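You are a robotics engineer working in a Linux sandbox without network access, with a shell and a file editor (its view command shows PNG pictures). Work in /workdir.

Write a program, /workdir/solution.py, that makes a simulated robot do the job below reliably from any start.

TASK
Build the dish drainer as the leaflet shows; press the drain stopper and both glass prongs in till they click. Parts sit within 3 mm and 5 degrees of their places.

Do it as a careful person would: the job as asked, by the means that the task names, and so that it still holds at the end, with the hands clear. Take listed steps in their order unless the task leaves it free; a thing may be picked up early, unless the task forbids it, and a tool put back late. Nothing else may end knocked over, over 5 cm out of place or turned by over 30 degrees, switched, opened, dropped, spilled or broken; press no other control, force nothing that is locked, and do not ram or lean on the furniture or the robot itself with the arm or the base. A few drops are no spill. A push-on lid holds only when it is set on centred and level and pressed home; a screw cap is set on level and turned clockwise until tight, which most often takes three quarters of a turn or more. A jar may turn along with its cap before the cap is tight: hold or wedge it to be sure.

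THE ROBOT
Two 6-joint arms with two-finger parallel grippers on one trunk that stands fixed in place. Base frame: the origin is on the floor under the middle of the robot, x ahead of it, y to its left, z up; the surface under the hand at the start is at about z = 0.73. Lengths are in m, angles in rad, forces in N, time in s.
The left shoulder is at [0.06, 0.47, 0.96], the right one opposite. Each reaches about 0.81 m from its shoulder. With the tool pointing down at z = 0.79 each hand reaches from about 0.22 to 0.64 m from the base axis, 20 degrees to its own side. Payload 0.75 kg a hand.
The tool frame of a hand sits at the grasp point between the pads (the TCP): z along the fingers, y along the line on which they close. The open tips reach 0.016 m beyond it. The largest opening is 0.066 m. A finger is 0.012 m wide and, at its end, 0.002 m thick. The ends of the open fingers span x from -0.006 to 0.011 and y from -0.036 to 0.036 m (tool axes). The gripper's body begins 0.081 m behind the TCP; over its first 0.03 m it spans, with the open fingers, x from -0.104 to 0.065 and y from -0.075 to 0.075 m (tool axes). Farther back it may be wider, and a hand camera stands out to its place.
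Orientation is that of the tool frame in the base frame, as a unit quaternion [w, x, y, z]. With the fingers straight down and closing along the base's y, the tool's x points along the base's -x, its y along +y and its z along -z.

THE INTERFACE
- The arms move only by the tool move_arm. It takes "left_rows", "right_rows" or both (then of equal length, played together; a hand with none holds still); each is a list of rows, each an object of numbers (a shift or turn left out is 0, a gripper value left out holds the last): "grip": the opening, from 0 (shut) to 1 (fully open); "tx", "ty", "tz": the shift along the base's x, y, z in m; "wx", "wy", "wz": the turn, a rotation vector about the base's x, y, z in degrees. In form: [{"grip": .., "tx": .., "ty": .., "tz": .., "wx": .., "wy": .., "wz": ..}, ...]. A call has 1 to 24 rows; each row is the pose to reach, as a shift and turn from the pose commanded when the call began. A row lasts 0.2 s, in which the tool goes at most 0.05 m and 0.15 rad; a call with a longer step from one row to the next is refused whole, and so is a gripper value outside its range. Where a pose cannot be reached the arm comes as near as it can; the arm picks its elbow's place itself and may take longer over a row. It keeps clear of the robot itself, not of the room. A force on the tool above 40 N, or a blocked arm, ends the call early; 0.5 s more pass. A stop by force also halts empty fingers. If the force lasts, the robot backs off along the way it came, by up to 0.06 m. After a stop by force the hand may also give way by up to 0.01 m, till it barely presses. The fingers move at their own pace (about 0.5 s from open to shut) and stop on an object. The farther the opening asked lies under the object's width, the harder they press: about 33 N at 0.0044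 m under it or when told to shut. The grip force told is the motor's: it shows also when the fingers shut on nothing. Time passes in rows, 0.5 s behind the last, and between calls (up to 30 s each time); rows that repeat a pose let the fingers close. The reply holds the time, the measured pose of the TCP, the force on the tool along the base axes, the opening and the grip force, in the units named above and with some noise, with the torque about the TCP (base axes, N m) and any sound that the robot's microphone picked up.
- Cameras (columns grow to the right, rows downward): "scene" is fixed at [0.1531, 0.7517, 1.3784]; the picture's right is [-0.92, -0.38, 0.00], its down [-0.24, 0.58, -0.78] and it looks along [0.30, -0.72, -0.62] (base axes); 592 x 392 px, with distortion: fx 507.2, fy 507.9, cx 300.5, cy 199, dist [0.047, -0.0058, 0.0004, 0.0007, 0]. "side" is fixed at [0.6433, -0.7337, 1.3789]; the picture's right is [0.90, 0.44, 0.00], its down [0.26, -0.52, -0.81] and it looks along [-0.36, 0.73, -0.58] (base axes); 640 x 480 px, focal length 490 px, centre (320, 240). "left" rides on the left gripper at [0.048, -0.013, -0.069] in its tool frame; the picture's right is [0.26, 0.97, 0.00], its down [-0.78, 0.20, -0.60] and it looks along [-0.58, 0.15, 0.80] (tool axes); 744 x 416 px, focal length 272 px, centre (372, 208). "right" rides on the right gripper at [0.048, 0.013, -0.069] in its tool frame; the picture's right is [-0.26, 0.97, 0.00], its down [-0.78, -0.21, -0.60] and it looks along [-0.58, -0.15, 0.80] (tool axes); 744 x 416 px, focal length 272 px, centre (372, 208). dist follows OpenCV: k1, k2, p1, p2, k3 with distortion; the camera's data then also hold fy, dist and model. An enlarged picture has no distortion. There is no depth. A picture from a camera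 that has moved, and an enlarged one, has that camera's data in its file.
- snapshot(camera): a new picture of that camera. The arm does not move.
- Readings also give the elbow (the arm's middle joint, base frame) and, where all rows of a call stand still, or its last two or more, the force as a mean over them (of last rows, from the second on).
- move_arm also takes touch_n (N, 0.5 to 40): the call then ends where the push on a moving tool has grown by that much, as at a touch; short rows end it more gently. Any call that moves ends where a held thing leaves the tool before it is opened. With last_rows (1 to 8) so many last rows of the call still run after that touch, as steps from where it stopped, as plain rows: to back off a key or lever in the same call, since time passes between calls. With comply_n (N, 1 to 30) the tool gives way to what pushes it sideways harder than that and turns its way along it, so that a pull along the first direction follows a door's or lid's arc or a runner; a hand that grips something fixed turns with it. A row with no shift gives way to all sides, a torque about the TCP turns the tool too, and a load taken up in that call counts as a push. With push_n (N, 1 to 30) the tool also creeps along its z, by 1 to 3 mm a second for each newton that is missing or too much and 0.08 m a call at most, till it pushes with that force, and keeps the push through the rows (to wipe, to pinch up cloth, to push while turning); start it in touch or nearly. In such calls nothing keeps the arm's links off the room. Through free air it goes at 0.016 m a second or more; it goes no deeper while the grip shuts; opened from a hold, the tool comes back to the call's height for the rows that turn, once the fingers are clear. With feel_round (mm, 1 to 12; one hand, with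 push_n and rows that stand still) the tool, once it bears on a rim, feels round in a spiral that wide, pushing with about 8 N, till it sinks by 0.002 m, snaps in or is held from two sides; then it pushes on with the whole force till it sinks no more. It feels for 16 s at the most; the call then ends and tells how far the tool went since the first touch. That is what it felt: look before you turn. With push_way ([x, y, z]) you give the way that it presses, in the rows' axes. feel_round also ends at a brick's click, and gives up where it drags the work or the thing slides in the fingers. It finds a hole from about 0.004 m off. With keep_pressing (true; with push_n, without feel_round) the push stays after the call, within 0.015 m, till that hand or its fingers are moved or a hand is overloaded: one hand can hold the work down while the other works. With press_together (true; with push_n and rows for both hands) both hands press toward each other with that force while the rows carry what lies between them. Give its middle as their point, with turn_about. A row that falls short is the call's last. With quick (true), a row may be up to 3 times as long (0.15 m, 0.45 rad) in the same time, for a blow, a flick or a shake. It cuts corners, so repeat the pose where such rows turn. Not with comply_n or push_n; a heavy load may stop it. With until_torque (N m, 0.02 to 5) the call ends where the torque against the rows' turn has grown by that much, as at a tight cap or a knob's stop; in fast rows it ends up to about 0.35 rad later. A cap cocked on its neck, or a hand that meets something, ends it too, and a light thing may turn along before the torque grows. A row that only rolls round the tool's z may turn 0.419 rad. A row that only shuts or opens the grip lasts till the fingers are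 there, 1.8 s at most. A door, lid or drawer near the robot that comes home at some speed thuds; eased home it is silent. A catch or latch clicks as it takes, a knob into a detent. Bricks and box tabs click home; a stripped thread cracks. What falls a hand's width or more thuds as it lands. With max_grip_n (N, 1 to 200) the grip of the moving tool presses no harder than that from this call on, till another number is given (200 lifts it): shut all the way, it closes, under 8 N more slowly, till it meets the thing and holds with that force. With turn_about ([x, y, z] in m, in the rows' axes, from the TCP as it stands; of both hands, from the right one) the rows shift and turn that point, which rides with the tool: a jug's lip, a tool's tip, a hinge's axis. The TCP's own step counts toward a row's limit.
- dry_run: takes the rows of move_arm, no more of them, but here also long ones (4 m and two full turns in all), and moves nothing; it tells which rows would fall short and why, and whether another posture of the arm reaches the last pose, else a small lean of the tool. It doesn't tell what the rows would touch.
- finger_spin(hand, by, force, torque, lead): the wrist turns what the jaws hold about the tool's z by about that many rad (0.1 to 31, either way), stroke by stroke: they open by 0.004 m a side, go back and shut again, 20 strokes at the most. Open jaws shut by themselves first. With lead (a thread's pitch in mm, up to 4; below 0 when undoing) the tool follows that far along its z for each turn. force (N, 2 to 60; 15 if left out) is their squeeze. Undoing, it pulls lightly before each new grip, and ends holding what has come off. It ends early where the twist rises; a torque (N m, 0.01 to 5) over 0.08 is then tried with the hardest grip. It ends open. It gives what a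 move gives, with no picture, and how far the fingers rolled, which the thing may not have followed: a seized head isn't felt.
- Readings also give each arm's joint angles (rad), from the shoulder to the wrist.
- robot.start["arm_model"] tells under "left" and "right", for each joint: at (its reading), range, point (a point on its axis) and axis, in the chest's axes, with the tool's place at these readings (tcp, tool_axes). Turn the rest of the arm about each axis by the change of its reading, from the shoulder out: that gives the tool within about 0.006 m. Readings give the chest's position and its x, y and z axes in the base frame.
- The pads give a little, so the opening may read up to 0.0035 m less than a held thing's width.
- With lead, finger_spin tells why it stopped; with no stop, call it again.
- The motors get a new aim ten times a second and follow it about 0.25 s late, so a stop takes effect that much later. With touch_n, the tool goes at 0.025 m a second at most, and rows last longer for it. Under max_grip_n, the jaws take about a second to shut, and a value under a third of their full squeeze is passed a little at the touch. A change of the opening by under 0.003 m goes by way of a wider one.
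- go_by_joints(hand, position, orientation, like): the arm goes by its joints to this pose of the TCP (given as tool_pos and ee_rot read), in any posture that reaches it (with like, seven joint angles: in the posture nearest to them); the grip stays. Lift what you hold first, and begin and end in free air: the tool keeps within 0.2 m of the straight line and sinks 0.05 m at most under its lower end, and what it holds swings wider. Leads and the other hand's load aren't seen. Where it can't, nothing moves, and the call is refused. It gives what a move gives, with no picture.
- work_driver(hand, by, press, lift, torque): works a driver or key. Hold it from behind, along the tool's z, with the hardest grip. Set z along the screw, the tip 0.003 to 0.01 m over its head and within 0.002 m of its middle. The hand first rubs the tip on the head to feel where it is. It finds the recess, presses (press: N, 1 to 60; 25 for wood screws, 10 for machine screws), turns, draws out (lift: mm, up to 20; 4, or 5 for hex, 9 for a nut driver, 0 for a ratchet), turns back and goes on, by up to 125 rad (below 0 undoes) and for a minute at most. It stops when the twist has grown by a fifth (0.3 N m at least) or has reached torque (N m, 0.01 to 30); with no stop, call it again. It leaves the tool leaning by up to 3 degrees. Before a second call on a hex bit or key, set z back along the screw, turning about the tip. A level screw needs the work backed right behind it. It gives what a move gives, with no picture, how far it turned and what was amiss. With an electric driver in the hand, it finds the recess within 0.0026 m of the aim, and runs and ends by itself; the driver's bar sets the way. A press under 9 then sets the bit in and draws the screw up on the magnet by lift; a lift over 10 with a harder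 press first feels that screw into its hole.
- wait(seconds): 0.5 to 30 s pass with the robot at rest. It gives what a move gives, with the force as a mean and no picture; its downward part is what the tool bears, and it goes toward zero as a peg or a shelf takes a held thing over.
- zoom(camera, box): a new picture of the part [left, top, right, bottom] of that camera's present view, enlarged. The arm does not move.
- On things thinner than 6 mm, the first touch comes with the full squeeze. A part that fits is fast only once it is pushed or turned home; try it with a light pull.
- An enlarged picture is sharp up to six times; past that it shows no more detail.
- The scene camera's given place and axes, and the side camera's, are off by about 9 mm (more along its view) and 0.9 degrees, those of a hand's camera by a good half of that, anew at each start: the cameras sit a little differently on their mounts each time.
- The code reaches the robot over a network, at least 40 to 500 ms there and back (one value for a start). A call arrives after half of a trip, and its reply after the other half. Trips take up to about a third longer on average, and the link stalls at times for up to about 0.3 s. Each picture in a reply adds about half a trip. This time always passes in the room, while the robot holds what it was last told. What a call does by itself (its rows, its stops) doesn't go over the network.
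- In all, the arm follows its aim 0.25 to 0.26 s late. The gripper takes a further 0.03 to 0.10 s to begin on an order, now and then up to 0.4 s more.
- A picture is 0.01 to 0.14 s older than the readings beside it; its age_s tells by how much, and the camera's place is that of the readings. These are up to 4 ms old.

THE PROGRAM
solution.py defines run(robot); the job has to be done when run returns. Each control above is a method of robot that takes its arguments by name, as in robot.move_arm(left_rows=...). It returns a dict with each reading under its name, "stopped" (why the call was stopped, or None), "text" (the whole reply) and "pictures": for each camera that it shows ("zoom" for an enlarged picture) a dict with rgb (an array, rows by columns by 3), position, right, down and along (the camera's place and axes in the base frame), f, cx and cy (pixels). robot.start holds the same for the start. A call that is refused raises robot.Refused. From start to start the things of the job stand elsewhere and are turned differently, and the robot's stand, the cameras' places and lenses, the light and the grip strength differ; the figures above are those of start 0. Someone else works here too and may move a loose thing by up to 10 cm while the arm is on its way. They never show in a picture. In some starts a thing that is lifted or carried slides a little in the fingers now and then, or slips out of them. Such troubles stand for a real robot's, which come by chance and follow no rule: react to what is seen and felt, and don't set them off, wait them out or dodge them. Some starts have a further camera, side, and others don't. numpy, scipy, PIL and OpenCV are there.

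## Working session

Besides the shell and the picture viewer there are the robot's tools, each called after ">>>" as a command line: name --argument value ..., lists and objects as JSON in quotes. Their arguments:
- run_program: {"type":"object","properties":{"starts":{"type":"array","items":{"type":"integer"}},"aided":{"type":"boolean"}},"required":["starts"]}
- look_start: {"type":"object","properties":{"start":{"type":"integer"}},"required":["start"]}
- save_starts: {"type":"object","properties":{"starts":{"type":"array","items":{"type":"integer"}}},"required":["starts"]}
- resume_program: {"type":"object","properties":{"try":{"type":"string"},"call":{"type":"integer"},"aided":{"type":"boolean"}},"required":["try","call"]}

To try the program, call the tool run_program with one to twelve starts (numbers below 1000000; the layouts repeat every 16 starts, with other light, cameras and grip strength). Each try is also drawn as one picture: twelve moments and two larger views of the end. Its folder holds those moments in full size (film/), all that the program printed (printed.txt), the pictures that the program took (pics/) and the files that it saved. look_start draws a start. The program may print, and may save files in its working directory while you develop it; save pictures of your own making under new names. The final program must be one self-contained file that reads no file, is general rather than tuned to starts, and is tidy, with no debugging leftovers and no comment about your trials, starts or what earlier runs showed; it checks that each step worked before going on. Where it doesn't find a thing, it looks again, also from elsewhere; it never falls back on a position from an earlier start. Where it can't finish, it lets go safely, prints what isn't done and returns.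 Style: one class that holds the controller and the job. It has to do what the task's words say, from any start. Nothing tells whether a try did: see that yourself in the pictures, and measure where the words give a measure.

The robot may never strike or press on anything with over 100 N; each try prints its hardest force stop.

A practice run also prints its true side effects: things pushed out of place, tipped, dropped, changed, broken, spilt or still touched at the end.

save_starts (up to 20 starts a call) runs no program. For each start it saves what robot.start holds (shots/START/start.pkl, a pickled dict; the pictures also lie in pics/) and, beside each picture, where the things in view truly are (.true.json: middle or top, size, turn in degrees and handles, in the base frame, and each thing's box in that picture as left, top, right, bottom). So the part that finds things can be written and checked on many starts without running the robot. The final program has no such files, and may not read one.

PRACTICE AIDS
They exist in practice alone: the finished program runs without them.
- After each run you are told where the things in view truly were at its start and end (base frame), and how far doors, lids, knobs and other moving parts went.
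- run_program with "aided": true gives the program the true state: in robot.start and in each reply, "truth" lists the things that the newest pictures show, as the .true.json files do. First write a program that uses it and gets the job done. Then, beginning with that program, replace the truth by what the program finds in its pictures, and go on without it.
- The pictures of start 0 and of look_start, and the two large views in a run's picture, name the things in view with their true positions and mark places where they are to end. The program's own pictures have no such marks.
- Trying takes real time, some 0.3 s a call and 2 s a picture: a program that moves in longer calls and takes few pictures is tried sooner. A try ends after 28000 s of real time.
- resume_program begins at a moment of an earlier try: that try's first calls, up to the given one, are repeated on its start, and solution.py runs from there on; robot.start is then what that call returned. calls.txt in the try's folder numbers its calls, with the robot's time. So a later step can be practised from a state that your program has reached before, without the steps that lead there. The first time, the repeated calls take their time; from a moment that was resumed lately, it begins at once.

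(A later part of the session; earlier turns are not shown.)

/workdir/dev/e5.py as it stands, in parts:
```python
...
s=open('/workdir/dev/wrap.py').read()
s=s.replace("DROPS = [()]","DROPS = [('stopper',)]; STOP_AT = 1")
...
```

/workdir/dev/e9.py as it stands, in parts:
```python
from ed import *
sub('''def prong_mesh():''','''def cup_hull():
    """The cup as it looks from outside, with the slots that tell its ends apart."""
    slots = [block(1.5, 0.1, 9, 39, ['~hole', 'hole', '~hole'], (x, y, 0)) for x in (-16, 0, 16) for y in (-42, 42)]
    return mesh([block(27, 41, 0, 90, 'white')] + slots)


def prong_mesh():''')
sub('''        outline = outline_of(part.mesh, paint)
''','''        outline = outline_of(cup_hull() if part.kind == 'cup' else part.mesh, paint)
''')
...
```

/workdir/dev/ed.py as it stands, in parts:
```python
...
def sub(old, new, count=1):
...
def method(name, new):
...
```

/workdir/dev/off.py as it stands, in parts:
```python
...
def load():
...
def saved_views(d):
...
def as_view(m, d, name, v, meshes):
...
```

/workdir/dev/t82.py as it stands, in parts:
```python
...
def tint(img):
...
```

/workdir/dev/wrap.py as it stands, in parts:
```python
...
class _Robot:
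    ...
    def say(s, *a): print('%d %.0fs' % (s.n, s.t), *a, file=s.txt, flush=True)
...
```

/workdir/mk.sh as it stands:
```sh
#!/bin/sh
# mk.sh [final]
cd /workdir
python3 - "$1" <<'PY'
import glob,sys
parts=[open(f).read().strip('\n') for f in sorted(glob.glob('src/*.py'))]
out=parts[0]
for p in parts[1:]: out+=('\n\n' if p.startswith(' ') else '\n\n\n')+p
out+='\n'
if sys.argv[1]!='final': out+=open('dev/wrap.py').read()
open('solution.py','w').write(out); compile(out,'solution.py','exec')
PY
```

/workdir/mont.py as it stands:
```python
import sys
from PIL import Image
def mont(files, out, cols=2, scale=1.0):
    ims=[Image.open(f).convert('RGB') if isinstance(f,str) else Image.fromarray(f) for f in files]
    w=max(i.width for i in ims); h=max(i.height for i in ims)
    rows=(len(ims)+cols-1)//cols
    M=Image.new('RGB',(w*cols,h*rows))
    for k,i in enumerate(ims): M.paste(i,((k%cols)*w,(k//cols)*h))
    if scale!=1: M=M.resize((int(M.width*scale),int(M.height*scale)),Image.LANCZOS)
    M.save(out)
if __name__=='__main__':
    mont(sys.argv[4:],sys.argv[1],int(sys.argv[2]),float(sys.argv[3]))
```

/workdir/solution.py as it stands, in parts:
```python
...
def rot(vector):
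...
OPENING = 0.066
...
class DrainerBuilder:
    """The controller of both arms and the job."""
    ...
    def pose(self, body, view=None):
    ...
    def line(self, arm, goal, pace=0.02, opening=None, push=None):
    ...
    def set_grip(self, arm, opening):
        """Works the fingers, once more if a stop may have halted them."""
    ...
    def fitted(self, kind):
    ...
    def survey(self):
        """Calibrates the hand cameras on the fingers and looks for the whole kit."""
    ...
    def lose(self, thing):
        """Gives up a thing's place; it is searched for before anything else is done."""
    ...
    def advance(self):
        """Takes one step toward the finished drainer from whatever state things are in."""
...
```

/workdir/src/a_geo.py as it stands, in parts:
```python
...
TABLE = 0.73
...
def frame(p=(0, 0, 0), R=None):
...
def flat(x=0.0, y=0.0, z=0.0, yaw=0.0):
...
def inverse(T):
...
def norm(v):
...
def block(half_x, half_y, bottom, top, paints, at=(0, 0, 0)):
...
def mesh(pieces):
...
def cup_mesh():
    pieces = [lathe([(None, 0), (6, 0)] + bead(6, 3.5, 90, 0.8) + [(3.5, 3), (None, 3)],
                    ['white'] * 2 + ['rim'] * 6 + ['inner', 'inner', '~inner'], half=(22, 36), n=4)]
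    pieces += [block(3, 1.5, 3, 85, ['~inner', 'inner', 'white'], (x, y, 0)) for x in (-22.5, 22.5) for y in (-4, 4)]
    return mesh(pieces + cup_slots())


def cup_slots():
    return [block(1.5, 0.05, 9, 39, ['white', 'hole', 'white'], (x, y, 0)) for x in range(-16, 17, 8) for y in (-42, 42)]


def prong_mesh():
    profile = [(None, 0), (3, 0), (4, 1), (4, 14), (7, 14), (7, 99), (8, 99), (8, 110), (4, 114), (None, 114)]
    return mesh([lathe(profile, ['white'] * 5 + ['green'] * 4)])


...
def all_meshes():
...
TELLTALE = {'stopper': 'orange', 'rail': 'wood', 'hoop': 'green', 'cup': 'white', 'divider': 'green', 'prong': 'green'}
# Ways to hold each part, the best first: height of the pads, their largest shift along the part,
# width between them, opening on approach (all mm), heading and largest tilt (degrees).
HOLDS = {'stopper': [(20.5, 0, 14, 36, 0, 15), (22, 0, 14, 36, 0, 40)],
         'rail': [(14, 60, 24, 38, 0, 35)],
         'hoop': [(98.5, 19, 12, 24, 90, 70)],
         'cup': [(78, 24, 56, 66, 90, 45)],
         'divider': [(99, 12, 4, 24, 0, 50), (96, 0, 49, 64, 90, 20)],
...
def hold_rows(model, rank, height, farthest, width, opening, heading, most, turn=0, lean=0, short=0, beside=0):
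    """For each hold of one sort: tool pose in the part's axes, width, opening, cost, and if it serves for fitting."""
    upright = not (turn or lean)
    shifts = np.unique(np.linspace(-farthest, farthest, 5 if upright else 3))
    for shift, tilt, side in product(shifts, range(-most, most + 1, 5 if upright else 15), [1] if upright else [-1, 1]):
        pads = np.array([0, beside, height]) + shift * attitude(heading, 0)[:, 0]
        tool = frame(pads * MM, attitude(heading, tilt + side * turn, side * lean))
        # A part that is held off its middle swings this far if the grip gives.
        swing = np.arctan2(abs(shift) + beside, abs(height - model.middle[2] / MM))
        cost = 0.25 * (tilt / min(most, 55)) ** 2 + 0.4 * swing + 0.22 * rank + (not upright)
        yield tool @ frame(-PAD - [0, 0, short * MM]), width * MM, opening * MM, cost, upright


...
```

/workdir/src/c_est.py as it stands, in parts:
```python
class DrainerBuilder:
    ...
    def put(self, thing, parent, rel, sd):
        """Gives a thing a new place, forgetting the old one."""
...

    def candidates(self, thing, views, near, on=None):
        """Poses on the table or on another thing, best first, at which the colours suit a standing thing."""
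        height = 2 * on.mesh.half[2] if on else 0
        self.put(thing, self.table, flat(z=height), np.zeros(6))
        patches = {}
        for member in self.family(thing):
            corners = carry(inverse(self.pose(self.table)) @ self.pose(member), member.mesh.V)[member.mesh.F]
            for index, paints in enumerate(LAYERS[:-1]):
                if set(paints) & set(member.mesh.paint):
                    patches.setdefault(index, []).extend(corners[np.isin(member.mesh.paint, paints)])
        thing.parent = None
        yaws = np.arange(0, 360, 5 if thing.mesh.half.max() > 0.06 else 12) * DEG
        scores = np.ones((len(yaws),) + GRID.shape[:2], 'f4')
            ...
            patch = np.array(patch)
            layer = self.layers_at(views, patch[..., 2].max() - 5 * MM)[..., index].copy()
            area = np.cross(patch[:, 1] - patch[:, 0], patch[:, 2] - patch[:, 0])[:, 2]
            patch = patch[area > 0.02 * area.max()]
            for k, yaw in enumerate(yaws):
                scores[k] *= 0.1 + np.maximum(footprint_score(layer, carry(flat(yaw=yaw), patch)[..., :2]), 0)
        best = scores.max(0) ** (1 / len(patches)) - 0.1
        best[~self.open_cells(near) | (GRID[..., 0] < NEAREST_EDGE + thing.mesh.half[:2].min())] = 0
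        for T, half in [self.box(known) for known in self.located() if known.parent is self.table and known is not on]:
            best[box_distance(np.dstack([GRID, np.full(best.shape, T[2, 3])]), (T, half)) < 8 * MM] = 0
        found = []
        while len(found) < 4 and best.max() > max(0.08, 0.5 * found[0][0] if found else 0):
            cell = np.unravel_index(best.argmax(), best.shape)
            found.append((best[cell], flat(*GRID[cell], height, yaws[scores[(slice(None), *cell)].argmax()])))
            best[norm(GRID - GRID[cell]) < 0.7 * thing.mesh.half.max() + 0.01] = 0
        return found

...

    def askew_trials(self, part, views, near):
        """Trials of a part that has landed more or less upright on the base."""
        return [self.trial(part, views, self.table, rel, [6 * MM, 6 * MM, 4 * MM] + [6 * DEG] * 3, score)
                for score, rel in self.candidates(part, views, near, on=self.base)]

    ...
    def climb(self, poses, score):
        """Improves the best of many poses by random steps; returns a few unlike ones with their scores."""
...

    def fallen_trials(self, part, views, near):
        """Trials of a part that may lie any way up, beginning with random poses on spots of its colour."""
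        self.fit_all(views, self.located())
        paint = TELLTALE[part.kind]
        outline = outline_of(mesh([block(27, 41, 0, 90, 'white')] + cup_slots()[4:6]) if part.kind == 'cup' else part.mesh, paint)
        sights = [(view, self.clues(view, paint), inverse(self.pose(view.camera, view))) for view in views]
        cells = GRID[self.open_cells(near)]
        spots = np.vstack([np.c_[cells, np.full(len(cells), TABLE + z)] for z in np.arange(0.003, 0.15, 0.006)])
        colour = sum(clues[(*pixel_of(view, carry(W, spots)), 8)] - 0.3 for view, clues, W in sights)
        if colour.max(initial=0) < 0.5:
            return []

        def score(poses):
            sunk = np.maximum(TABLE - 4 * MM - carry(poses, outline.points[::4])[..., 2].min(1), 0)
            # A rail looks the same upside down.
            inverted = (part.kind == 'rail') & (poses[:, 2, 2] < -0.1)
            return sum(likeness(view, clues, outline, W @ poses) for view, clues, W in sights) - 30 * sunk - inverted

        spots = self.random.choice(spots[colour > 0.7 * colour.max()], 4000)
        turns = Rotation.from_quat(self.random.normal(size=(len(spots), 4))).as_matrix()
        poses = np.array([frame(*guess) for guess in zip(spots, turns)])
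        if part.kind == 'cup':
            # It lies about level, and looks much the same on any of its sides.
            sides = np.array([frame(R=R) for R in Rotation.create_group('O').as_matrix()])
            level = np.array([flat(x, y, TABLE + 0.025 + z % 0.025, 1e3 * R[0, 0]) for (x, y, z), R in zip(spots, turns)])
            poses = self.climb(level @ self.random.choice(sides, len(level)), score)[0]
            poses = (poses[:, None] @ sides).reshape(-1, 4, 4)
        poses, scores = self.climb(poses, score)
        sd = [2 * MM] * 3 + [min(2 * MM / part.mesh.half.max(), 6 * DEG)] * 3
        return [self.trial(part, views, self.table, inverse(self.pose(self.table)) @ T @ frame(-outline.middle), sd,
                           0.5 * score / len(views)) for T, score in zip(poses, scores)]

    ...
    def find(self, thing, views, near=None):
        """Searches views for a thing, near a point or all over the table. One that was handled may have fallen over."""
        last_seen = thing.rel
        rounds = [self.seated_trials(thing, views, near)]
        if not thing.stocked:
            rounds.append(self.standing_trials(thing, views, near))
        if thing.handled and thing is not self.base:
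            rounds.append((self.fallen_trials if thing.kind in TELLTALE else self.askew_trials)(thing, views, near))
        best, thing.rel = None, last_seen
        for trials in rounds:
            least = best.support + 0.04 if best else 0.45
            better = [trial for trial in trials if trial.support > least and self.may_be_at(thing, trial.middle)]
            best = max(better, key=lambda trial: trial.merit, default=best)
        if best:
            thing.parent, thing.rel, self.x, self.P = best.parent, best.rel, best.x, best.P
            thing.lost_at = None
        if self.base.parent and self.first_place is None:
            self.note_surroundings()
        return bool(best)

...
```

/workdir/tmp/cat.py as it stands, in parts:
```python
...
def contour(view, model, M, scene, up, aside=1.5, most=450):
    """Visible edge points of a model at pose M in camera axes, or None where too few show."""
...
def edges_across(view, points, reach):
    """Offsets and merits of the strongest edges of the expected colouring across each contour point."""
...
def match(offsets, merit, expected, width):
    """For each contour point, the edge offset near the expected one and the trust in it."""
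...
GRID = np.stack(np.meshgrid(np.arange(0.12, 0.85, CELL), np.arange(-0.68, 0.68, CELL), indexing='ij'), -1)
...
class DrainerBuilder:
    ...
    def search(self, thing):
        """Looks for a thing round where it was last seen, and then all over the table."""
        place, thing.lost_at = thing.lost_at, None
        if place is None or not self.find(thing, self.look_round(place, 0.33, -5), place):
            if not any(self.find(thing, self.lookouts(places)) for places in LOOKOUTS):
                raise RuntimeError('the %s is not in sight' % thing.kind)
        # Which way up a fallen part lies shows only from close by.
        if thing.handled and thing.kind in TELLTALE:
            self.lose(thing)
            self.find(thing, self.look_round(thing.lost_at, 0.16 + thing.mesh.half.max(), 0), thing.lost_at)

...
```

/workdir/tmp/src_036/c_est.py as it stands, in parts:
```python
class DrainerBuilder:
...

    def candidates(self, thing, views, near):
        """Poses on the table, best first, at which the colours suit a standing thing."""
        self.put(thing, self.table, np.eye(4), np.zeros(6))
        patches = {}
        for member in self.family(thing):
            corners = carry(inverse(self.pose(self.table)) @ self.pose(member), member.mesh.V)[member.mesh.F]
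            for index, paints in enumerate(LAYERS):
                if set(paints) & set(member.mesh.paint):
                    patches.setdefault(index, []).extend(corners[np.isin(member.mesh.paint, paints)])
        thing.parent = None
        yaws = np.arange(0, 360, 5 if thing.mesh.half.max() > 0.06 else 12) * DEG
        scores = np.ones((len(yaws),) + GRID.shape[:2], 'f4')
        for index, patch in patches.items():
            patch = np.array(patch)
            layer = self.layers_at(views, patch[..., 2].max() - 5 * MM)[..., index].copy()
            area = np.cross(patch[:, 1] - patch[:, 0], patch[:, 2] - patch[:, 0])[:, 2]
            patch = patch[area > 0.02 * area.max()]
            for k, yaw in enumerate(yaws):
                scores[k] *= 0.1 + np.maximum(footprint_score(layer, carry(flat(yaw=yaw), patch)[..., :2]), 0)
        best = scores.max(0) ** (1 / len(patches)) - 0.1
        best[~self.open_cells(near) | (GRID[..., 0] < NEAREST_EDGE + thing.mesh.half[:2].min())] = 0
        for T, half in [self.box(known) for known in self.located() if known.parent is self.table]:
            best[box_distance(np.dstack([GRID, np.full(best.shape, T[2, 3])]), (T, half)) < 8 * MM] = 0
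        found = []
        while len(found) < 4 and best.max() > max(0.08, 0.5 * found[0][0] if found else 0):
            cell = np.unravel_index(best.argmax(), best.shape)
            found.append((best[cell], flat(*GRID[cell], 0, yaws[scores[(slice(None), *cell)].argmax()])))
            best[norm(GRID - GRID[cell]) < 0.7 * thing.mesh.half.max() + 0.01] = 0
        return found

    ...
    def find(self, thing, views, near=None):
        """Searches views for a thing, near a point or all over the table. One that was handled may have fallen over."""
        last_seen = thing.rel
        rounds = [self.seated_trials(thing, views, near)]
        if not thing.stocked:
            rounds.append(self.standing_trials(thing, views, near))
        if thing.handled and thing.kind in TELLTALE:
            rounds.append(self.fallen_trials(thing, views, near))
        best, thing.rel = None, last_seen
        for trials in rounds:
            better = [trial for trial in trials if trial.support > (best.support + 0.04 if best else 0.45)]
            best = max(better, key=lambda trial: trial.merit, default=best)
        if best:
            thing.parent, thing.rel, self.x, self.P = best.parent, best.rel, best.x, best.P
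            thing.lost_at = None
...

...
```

```bash
cd /workdir/dev && cat > e10.py <<'EOF'
from ed import *
method('cup_hull','''def cup_slots():
    return [block(1.5, 0.05, 9, 39, ['white', 'hole', 'white'], (x, y, 0)) for x in range(-16, 17, 8) for y in (-42, 42)]''')
sub('''for y in (-4, 4)]
    return mesh(pieces)''','''for y in (-4, 4)]
    return mesh(pieces + cup_slots())''')
sub("cup_hull() if part","mesh([block(27, 41, 0, 90, 'white')] + cup_slots()[4:6]) if part")
EOF
python3 e10.py; cat > t87.py <<'EOF'
"cup fits with and without slots on logged views"
from off import *
m=load(); np.set_printoptions(precision=2,suppress=True,linewidth=200)
A=m.all_meshes(); keep=m.cup_slots; m.cup_slots=lambda:[]; B=dict(A,cup=m.cup_mesh()); m.cup_slots=keep
def fit(view,scene,k,up):
    model,M=scene[k]; p=m.contour(view,model,M,scene,up)
    if p is None: return None
    S=np.diag(np.r_[[1e-3]*3,[.01]*3]**2); J=p.J; spread=np.minimum(np.sqrt(((J@S)*J).sum(1)),30); noise=np.hypot(.6,.12e-3*view.f/p.depth)
    o,me=m.edges_across(view,p,4+3*np.percentile(spread,80)); step=np.zeros(6)
    for sc in (0.6, 0.45, 0.3, 0.2, 0.15, 0.1, 0.07):
        w=np.hypot(sc*spread,1.2*noise); f,t=m.match(o,me,J@step,w); W=t/w**2*min(.3,50/len(J)); step=np.linalg.solve((J.T*W)@J+np.linalg.inv(S),J.T@(W*f))
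    return np.average(t,weights=np.where(p.either,.3,1)),len(J),step
rows={}
for d in sorted(os.path.basename(x) for x in glob.glob('../runs/042_*')):
    vs=list(saved_views(d).items())
    for i,(name,v) in enumerate(vs):
        ks=[k for k,t in enumerate(v['things']) if t[0]=='cup']
        if not ks or (v['things'][ks[0]][2]!='arm' and i>14 and i%3): continue
        r=[]
        for meshes in (B,A):
            view,scene=as_view(m,d,name,v,meshes); r.append(fit(view,scene,ks[0],v['W'][:3,2]))
            if r[0] is None: break
        if all(r) and r[0][1]>40: rows.setdefault(v['things'][ks[0]][2]+('zoom' if 'zoom' in name else ''),[]).append([r[0][0],r[1][0],r[1][0]-r[0][0],r[1][1]/r[0][1],1e3*np.linalg.norm((r[1][2]-r[0][2])[:3])])
for k,r in rows.items(): print(k,len(r)); print(np.percentile(r,[2,10,50,90,98],axis=0).T)
EOF
OMP_NUM_THREADS=1 python3 t87.py; OMP_NUM_THREADS=1 python3 t83.py a 038_0 038_12 038_13 038_6 038_9 038_7 038_5 038_8 038_21
```

```text
table 124
[[ 0.31  0.52  0.7   0.79  0.83]
 [ 0.33  0.57  0.71  0.79  0.83]
 [-0.15 -0.05  0.    0.09  0.3 ]
 [ 0.65  0.73  0.9   1.55  2.33]
 [ 0.    0.04  0.17  0.56  2.11]]
tablezoom 9
[[ 0.27  0.27  0.6   0.74  0.76]
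 [ 0.28  0.33  0.66  0.76  0.76]
 [-0.12 -0.06 -0.    0.12  0.19]
 [ 0.7   0.72  1.    2.02  2.63]
 [ 0.08  0.12  0.37  1.44  1.92]]
arm 60
[[ 0.49  0.51  0.59  0.7   0.72]
 [ 0.49  0.51  0.58  0.78  0.82]
 [-0.09 -0.01  0.    0.11  0.15]
 [ 0.76  0.79  0.84  1.68  1.78]
 [ 0.01  0.03  0.1   0.39  0.56]]
armzoom 24
[[ 0.68  0.69  0.71  0.75  0.77]
 [ 0.7   0.75  0.77  0.8   0.8 ]
 [-0.01  0.02  0.06  0.09  0.1 ]
 [ 1.    1.13  1.22  1.38  1.6 ]
 [ 0.36  0.4   0.54  0.86  1.03]]
basezoom 46
[[ 0.68  0.7   0.77  0.81  0.84]
 [ 0.73  0.75  0.79  0.81  0.84]
 [-0.03 -0.02  0.01  0.08  0.09]
 [ 0.73  0.75  1.07  1.35  1.5 ]
 [ 0.05  0.08  0.21  0.5   0.59]]
base 97
[[ 0.6   0.68  0.79  0.84  0.86]
 [ 0.61  0.71  0.79  0.84  0.86]
 [-0.09 -0.03  0.    0.06  0.11]
 [ 0.65  0.79  1.01  1.69  2.08]
 [ 0.    0.    0.12  0.32  0.55]]
038_0 true tilt 90 -86.0 ['[ 2. -2. -1.] z[ 0.07 -1.    0.02] sup 0.49', '[ 1. -1. -1.] z[ 0.08 -1.    0.01] sup 0.73', 'pick 42339.9 841.2'] 10s
038_13 true tilt 90 -89.0 ['[ 2. -1. -1.] z[-0.21  0.98  0.01] sup 0.65', '[ 2. -1. -1.] z[-0.2   0.98  0.01] sup 0.70', 'pick 10084.9 354.4'] 10s
038_12 true tilt 84 -98.0 ['[-3. -4.  1.] z[-0.15 -0.97  0.17] sup 0.53', '[-3. -2.  0.] z[-0.15 -0.98  0.13] sup 0.65', 'pick 33617.4 169.9'] 9s
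038_6 true tilt 74 -85.0 ['[ 2. -1. -2.] z[ 0.08 -0.96  0.28] sup 0.64', '[ 2. -1. -1.] z[ 0.09 -0.95  0.29] sup 0.73', 'pick 31782.4 23.0'] 9s
038_5 true tilt 0 -86.0 ['[ 4.  3. -2.] z[-0.  0.  1.] sup 0.66', '[ 3.  3. -1.] z[-0.  0.  1.] sup 0.70', 'pick 12627.6 0.0'] 9s
038_9 true tilt 90 -21.0 ['[266.  73.  17.] z[ 0.9  -0.06  0.42] sup 0.45', '[ 1. -3. -2.] z[-0.32 -0.95  0.01] sup 0.58', 'pick 25984.2 833.7'] 9s
038_8 true tilt 0 -101.0 ['[ 2. -1. -1.] z[0. 0. 1.] sup 0.78', '[ 2. -1.  0.] z[0. 0. 1.] sup 0.72', 'pick 10488.0 0.0'] 8s
038_7 true tilt 9 141.0 ['[ 0. -1. -1.] z[-0.16  0.01  0.99] sup 0.77', '[ 0. -2. -2.] z[-0.16  0.01  0.99] sup 0.76', 'pick 10171.4 0.0'] 9s
038_21 true tilt 0 -86.0 ['[ 2.  0. -1.] z[0. 0. 1.] sup 0.74', '[ 2.  0. -1.] z[ 0. -0.  1.] sup 0.78', 'pick 11882.2 0.0'] 8s
```

```bash
cd /workdir/dev && cat > t88.py <<'EOF'
"where the slots are on the cup as fitted without them"
from off import *
m=load(); np.set_printoptions(precision=2,suppress=True,linewidth=200)
A=m.all_meshes(); slots=m.mesh(m.cup_slots()); N=np.zeros((5,5)); R=np.zeros(5)
for d in sorted(os.path.basename(x) for x in glob.glob('../runs/042_*')):
    for name,v in saved_views(d).items():
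        ks=[k for k,t in enumerate(v['things']) if t[0]=='cup' and t[2]=='arm']
        if not ks or 'zoom' not in name: continue
        view,scene=as_view(m,d,name,v,A); M=scene[ks[0]][1]; p=m.contour(view,slots,M,scene,v['W'][:3,2])
        if p is None: continue
        cam=m.inverse(M)[:3,3]; s=np.sign(cam[1]); o,me=m.edges_across(view,p,7); step=np.zeros(5)
        out=-np.sign(p.tint.sum(1))*-1; upr=np.abs(p.J[:,2])>1e-3*np.abs(p.J[:,0])
        J=np.c_[p.J[:,0]*np.sign(cam[0]),p.J[:,1]*s,p.J[:,2],out*np.abs(p.J[:,0])*~upr,out*np.abs(p.J[:,2])*upr]*1e-3
        for w in (3,2,1.2,1):
            f,t=m.match(o,me,J@step,np.full(len(J),w)); step=np.linalg.solve((J.T*t)@J+np.eye(5),J.T@(t*f))
        N+=(J.T*t)@J; R+=J.T@(t*f); print(d,name,cam*1e3//1,step,'%.2f'%t.mean())
print(np.linalg.solve(N[1:,1:],R[1:]))
EOF
python3 t88.py; grep -h -B1 -A0 "grip 0.0000" ../runs/042_*/log.txt | grep grip | awk '{print $NF}' | sort -n | uniq -c | head -20
```

```text
042_start428 471_zoom.png [-194. -185.  190.] [-0.26  0.21  1.08  0.05 -0.69] 0.87
042_start428 476_zoom.png [-194. -188.  196.] [-0.54 -0.23  1.15  0.05 -0.87] 0.86
042_start429 443_zoom.png [-150. -199.  193.] [ 0.4   0.69  1.52  0.06 -0.76] 0.89
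042_start429 447_zoom.png [-149. -202.  197.] [ 0.41  0.6   1.45  0.05 -0.81] 0.89
042_start430 482_zoom.png [-184.  125.   65.] [ 0.09  0.22  0.39  0.1  -0.88] 0.88
042_start430 487_zoom.png [-181.  122.   80.] [-0.39  0.47  1.09  0.09 -0.88] 0.85
042_start431 430_zoom.png [-155. -209.  184.] [-0.37 -0.1   1.49 -0.01 -0.96] 0.84
042_start431 434_zoom.png [-156. -210.  193.] [-0.6  -0.23  1.31 -0.01 -0.95] 0.83
042_start432 402_zoom.png [-148. -210.  184.] [-0.07  0.06  1.58  0.01 -0.94] 0.85
042_start432 406_zoom.png [-148. -210.  190.] [-0.11  0.    1.41  0.02 -0.96] 0.85
042_start433 424_zoom.png [ -69. -309.  107.] [ 0.48  1.27  1.55 -0.04 -1.03] 0.86
042_start433 428_zoom.png [ -65. -310.  112.] [ 0.64  1.23  1.55 -0.03 -1.02] 0.86
042_start434 420_zoom.png [-152. -203.  193.] [-0.52 -0.43  1.15 -0.04 -0.89] 0.84
042_start434 424_zoom.png [-151. -205.  203.] [-0.56 -0.38  1.21 -0.04 -0.97] 0.84
042_start435 408_zoom.png [241. 109. 184.] [ 0.33 -0.44  0.18  0.47  0.18] 0.86
042_start435 414_zoom.png [243. 110. 195.] [0.07 0.   0.22 0.48 0.22] 0.84
042_start436 414_zoom.png [-258.   53.  179.] [ 0.12  0.09 -0.08  1.2   0.04] 0.80
042_start436 420_zoom.png [-257.   48.  184.] [0.   0.05 0.02 0.71 0.12] 0.76
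042_start437 393_zoom.png [-148. -217.  185.] [-0.37  0.07  0.83 -0.1  -0.88] 0.86
042_start437 397_zoom.png [-147. -221.  191.] [-0.1   0.17  1.02 -0.11 -0.87] 0.86
042_start438 396_zoom.png [-157. -221.  187.] [-0.07 -0.17  1.54  0.04 -0.86] 0.86
042_start438 401_zoom.png [-156. -220.  193.] [ 0.37  0.69  1.57  0.05 -0.78] 0.88
042_start439 401_zoom.png [-152. -216.  182.] [-0.32 -0.12  1.52  0.09 -0.8 ] 0.85
042_start439 406_zoom.png [-151. -216.  193.] [ 0.11  0.61  1.55  0.08 -0.74] 0.86
[ 0.2   1.39  0.01 -0.92]
      2 0.0026
      8 0.0027
     10 0.0028
      5 0.0029
      2 0.003
      1 0.0031
     20 0.0109
     20 0.011
     15 0.0111
     20 0.0112
      1 0.0124
      2 0.0125
      4 0.0126
      3 0.0127
      1 0.0128
      1 0.0129
      2 0.0144
      4 0.0145
     14 0.0146
      4 0.0147
```

```bash
cd /workdir/dev && grep -h "grip 0.0000" ../runs/03*/log.txt | awk '{print $NF}' | sort -g | uniq -c | head -8; cat > e11.py <<'EOF'
from ed import *
method('cup_slots','''def cup_slots(places):
    return [block(1.5, 0.2, 9.2, 41, 'hole', (x, y, 0)) for x in places for y in (-42, 42)]''')
sub('cup_slots())','cup_slots((-16, -8, 0, 8, 16)))')
sub('''def prong_mesh():''','''def cup_hull():
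    """The cup's outside alone, for a quick search."""
    return mesh([block(27, 41, 0, 90, 'white')] + cup_slots([0]))


def prong_mesh():''')
sub("mesh([block(27, 41, 0, 90, 'white')] + cup_slots()[4:6]) if part","cup_hull() if part")
sub("[(78, 24, 56, 66, 90, 45)],","[(78, 24, 56, 66, 90, 45), *[(95, 0, 2.5, 16, 0, 50, 0, 0, -16, y) for y in (-40.75, 40.75)]],")
sub("abs(shift) + beside","abs(shift) + abs(beside)")
sub('''        cost = 0.25 * (tilt / min(most, 55)) ** 2 + 0.4 * swing + 0.22 * rank + (not upright)
''','''        cost = 0.25 * (tilt / min(most, 55)) ** 2 + 0.4 * swing + 0.22 * rank + (not upright) + 2 * (width < 3)
''')
sub('''heading and largest tilt (degrees).
''','''heading and largest tilt (degrees).
# A cup that lies on its side can only be pinched by a narrow wall.
''')
sub('''        spots = self.random.choice(spots[colour > 0.7 * colour.max()], 4000)
        turns = Rotation.from_quat(self.random.normal(size=(len(spots), 4))).as_matrix()
        poses = np.array([frame(*guess) for guess in zip(spots, turns)])
        if part.kind == 'cup':
            # It lies about level, and looks much the same on any of its sides.
            sides = np.array([frame(R=R) for R in Rotation.create_group('O').as_matrix()])
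            level = np.array([flat(x, y, TABLE + 0.025 + z % 0.025, 1e3 * R[0, 0]) for (x, y, z), R in zip(spots, turns)])
            poses = self.climb(level @ self.random.choice(sides, len(level)), score)[0]
            poses = (poses[:, None] @ sides).reshape(-1, 4, 4)
        poses, scores = self.climb(poses, score)
''','''        spots = self.random.choice(spots[colour > 0.7 * colour.max()], 4000)
        poses, scores = self.climb(self.first_guesses(part, spots, score), score)
''')
method('askew_trials','')
sub('''    def fallen_trials(self''','''    def first_guesses(self, part, spots, score):
        """Random poses on some spots. The cup lies about level, and its outline is found before the side it is on."""
        if part.kind != 'cup':
            turns = Rotation.from_quat(self.random.normal(size=(len(spots), 4))).as_matrix()
            return np.array([frame(*guess) for guess in zip(spots, turns)])
        sides = np.array([frame(R=R) for R in Rotation.create_group('O').as_matrix()])
        level = [flat(x, y, *self.random.uniform((TABLE + 0.025, 0), (TABLE + 0.065, np.pi))) for x, y, _ in spots]
        outlines = self.climb(level @ self.random.choice(sides, len(level)), score)[0]
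        return (outlines[:, None] @ sides).reshape(-1, 4, 4)

    def fallen_trials(self''')
sub("rounds.append((self.fallen_trials if thing.kind in TELLTALE else self.askew_trials)(thing, views, near))","rounds.append(self.fallen_trials(thing, views, near))")
sub("if thing.handled and thing is not self.base:","if thing.handled and thing.kind in TELLTALE:")
sub('''    def candidates(self, thing, views, near, on=None):
        """Poses on the table or on another thing, best first, at which the colours suit a standing thing."""
        height = 2 * on.mesh.half[2] if on else 0
        self.put(thing, self.table, flat(z=height), np.zeros(6))
''','''    def candidates(self, thing, views, near):
        """Poses on the table, best first, at which the colours other than white suit a standing thing."""
        self.put(thing, self.table, np.eye(4), np.zeros(6))
''')
sub(" if known.parent is self.table and known is not on]"," if known.parent is self.table]")
sub("flat(*GRID[cell], height, yaws","flat(*GRID[cell], 0, yaws")
EOF
python3 e11.py; sed -i 's/m.cup_slots=lambda:\[\]/m.cup_slots=lambda p:[]/' t87.py; OMP_NUM_THREADS=1 python3 t87.py | grep -A5 -E "^(armzoom|table |arm )"; for s in 1 2; do SEED=$s OMP_NUM_THREADS=1 python3 t83.py a 038_0 038_12 038_13 038_6 038_9 038_7; done; rm ../tmp/cupfound*; python3 t86.py 038_0 038_12 038_13 038_6 038_9
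```

```text
     45 0.0
      8 0.0026
     64 0.0027
     35 0.0028
     24 0.0029
      9 0.003
      2 0.0047
      3 0.0048
table 124
[[ 0.31  0.52  0.7   0.79  0.83]
 [ 0.3   0.57  0.71  0.78  0.82]
 [-0.28 -0.06 -0.    0.08  0.31]
 [ 0.64  0.72  0.88  1.59  2.4 ]
 [ 0.    0.06  0.19  0.56  1.15]]
--
arm 60
[[ 0.49  0.51  0.59  0.7   0.72]
 [ 0.49  0.51  0.58  0.75  0.78]
 [-0.12 -0.02  0.    0.07  0.13]
 [ 0.74  0.78  0.83  1.71  1.8 ]
 [ 0.03  0.04  0.1   0.36  0.67]]
armzoom 24
[[ 0.68  0.69  0.71  0.75  0.77]
 [ 0.66  0.72  0.74  0.76  0.77]
 [-0.04 -0.02  0.02  0.05  0.05]
 [ 0.98  1.02  1.23  1.4   1.6 ]
 [ 0.3   0.35  0.49  0.87  1.87]]
038_12 true tilt 84 -98.0 ['[-3. -4.  0.] z[-0.15 -0.97  0.17] sup 0.54', '[-3. -3.  0.] z[-0.16 -0.98  0.15] sup 0.66', 'pick 33331.9 15.0'] 9s
038_0 true tilt 90 -86.0 ['[ 1. -1. -1.] z[ 0.06 -1.    0.02] sup 0.49', '[ 1. -1. -1.] z[ 0.08 -1.    0.01] sup 0.70', 'pick 42287.4 3.1'] 9s
038_6 true tilt 74 -85.0 ['[ 2. -1. -1.] z[ 0.09 -0.96  0.28] sup 0.55', '[ 2. -1. -1.] z[ 0.09 -0.95  0.28] sup 0.71', 'pick 27493.2 19.9'] 9s
038_13 true tilt 90 -89.0 ['[ 2. -1. -1.] z[-0.2   0.98  0.  ] sup 0.71', '[ 3. -2. -1.] z[-0.2   0.98  0.  ] sup 0.70', 'pick 10085.7 13.1'] 10s
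038_9 true tilt 90 -21.0 ['none', '[ 1. -3. -1.] z[-0.32 -0.95  0.01] sup 0.59', 'pick 25817.9 2.9'] 9s
038_7 true tilt 9 141.0 ['[ 0. -1. -1.] z[-0.16  0.01  0.99] sup 0.75', '[ 0. -2. -2.] z[-0.16  0.01  0.99] sup 0.76', 'pick 3.4 0.0'] 9s
038_12 true tilt 84 -98.0 ['[-3. -4.  0.] z[-0.15 -0.97  0.17] sup 0.53', '[-3. -3.  0.] z[-0.16 -0.98  0.13] sup 0.66', 'pick 33478.8 15.9'] 9s
038_0 true tilt 90 -86.0 ['[ 2. -1. -1.] z[ 0.08 -1.    0.02] sup 0.46', '[ 1. -1. -1.] z[ 0.08 -1.    0.01] sup 0.70', 'pick 42315.1 3.1'] 9s
038_6 true tilt 74 -85.0 ['[ 2. -1. -2.] z[ 0.09 -0.96  0.28] sup 0.58', '[ 2. -1. -1.] z[ 0.09 -0.96  0.28] sup 0.71', 'pick 27511.6 19.9'] 9s
038_13 true tilt 90 -89.0 ['[ 2. -1. -1.] z[-0.21  0.98  0.01] sup 0.71', '[ 2. -1. -1.] z[-0.2   0.98  0.01] sup 0.69', 'pick 10085.6 13.1'] 10s
038_9 true tilt 90 -21.0 ['none', '[ 1. -3. -1.] z[-0.32 -0.95  0.01] sup 0.60', 'pick 25855.9 2.9'] 9s
038_7 true tilt 9 141.0 ['[ 0. -1. -1.] z[-0.16  0.01  0.99] sup 0.76', '[ 0. -2. -2.] z[-0.16  0.01  0.99] sup 0.76', 'pick 3.5 0.0'] 9s
038_0 [ 0.53 -0.29  0.76] [ 0.08 -1.    0.01]
   right 3.1 ahead 2.7 strain 0.1 pad [-10.28 -40.75  82.74] z in cup [-0.64  0.   -0.77] z [-0.06  0.76 -0.65] [(9, 'prong holder'), (9, 'table'), (14, 'prong')]
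   right 3.2 ahead 2.7 strain 0.1 pad [ -9.18 -40.75  81.89] z in cup [-0.57  0.   -0.82] z [-0.07  0.81 -0.58] [(9, 'prong holder'), (10, 'table'), (16, 'prong')]
038_12 [ 0.48 -0.32  0.76] [-0.15 -0.98  0.15]
   right 14.6 ahead 2.9 strain 0.0 pad [ 6.76 40.75 80.5 ] z in cup [ 0.42  0.   -0.91] z [ 0.13  0.82 -0.55] [(-7, 'table'), (-2, 'divider'), (9, 'divider rack')]
   right 16.5 ahead 2.6 strain 0.3 pad [ -6.76 -40.75  80.5 ] z in cup [-0.42  0.   -0.91] z [ 0.13  0.82 -0.55] [(-5, 'divider'), (10, 'prong holder'), (11, 'divider rack')]
038_13 [ 0.59 -0.22  0.78] [-0.2   0.98  0.01]
   right 12.9 ahead 4.7 strain 10.1 pad [-12.26 -40.75  84.72] z in cup [-0.77  0.   -0.64] z [ 0.13 -0.63 -0.77] [(4, 'base'), (28, 'table'), (67, 'prong holder')]
   right 14.8 ahead 3.1 strain 11.8 pad [12.26 40.75 84.72] z in cup [ 0.77  0.   -0.64] z [ 0.13 -0.63 -0.77] [(4, 'base'), (29, 'table'), (66, 'prong holder')]
038_6 [ 0.48 -0.27  0.77] [ 0.09 -0.95  0.28]
   right 20.4 ahead 2.9 strain 0.1 pad [ 12.26 -40.75  84.72] z in cup [ 0.77  0.   -0.64] z [-0.04  0.4  -0.92] [(-6, 'prong'), (-2, 'divider'), (6, 'divider rack')]
   right 22.1 ahead 2.8 strain 0.1 pad [ 11.31 -40.75  83.69] z in cup [ 0.71  0.   -0.71] z [-0.05  0.47 -0.88] [(-7, 'divider'), (-6, 'prong'), (6, 'divider rack')]
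038_9 [ 0.4  -0.33  0.76] [-0.32 -0.95  0.01]
   right 2.9 ahead 3.2 strain 0.1 pad [ 12.26 -40.75  84.72] z in cup [ 0.77  0.   -0.64] z [ 0.21  0.6  -0.77] [(8, 'table'), (8, 'stopper'), (70, 'trunk')]
   right 3.1 ahead 3.1 strain 0.0 pad [12.26 40.75 84.72] z in cup [ 0.77  0.   -0.64] z [ 0.21  0.6  -0.77] [(9, 'table'), (28, 'stopper'), (34, 'divider')]
```

```bash
cd /workdir/dev && python3 - <<'EOF'
from ed import *
sub("block(1.5, 0.2, 9.2, 41, 'hole', (x, y, 0))","block(1.5, 0.1, 9.4, 41.2, 'hole', (x, y, 0))")
EOF
cat > cupwrap.py <<'EOF'
class _Cup(_Dev):
    count = 0
    def follow(s, arm, waypoints, pace=0.035, opening=None, push=None):
        part = arm.held
        if part and push is None and len(waypoints) > 16 and s.plan and s.count < 3 and arm.opening > 0.03:
            s.count += 1
            k = len(waypoints) - 1 - s.luck.integers(1, 9)
            DrainerBuilder.follow(s, arm, waypoints[:k - 3], pace); s.robot.say('TESTDROP')
            if s.count > 1:
                T = s.pose(arm); M = s.pose(part) @ frame((0, 0, .045)); sgn = s.luck.choice([-1, 1])
                s.lose(part); s.line(arm, M @ frame(R=rot((0, sgn * 0.7, 0))) @ inverse(M) @ T); s.set_grip(arm, OPENING)
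            else:
                s.lose(part); DrainerBuilder.follow(s, arm, waypoints[k - 3:k + 2], pace, OPENING)
            raise RuntimeError('test drop')
        if part and arm.opening < 0.03: s.count = 9
        DrainerBuilder.follow(s, arm, waypoints, pace, opening, push)
    def build(s):
        s.luck = np.random.default_rng(int(s.robot.start['pictures']['left']['rgb'].sum() % 100000))
        s.seats.sort(key=lambda q: q.kind != 'cup'); s.survey(); bad = 0
        for _ in range(16):
            try: s.advance()
            except RuntimeError as e: print(e); bad += 'test' not in str(e)
            if s.fitted('cup') or bad > 3 or _tm.time() - s.robot.t0 > 780: break
        print('seated', bool(s.fitted('cup')), s.count)
def run(robot): _Cup(_Robot(robot)).build()
EOF
cd .. && ./mk.sh && cat dev/cupwrap.py >> solution.py && cp solution.py tmp/sol_044.py && grep -n "^DROPS" solution.py
```

```text
2172:DROPS = [()]; STOP_AT = 0; SKEW = 0; MISS = 0
```

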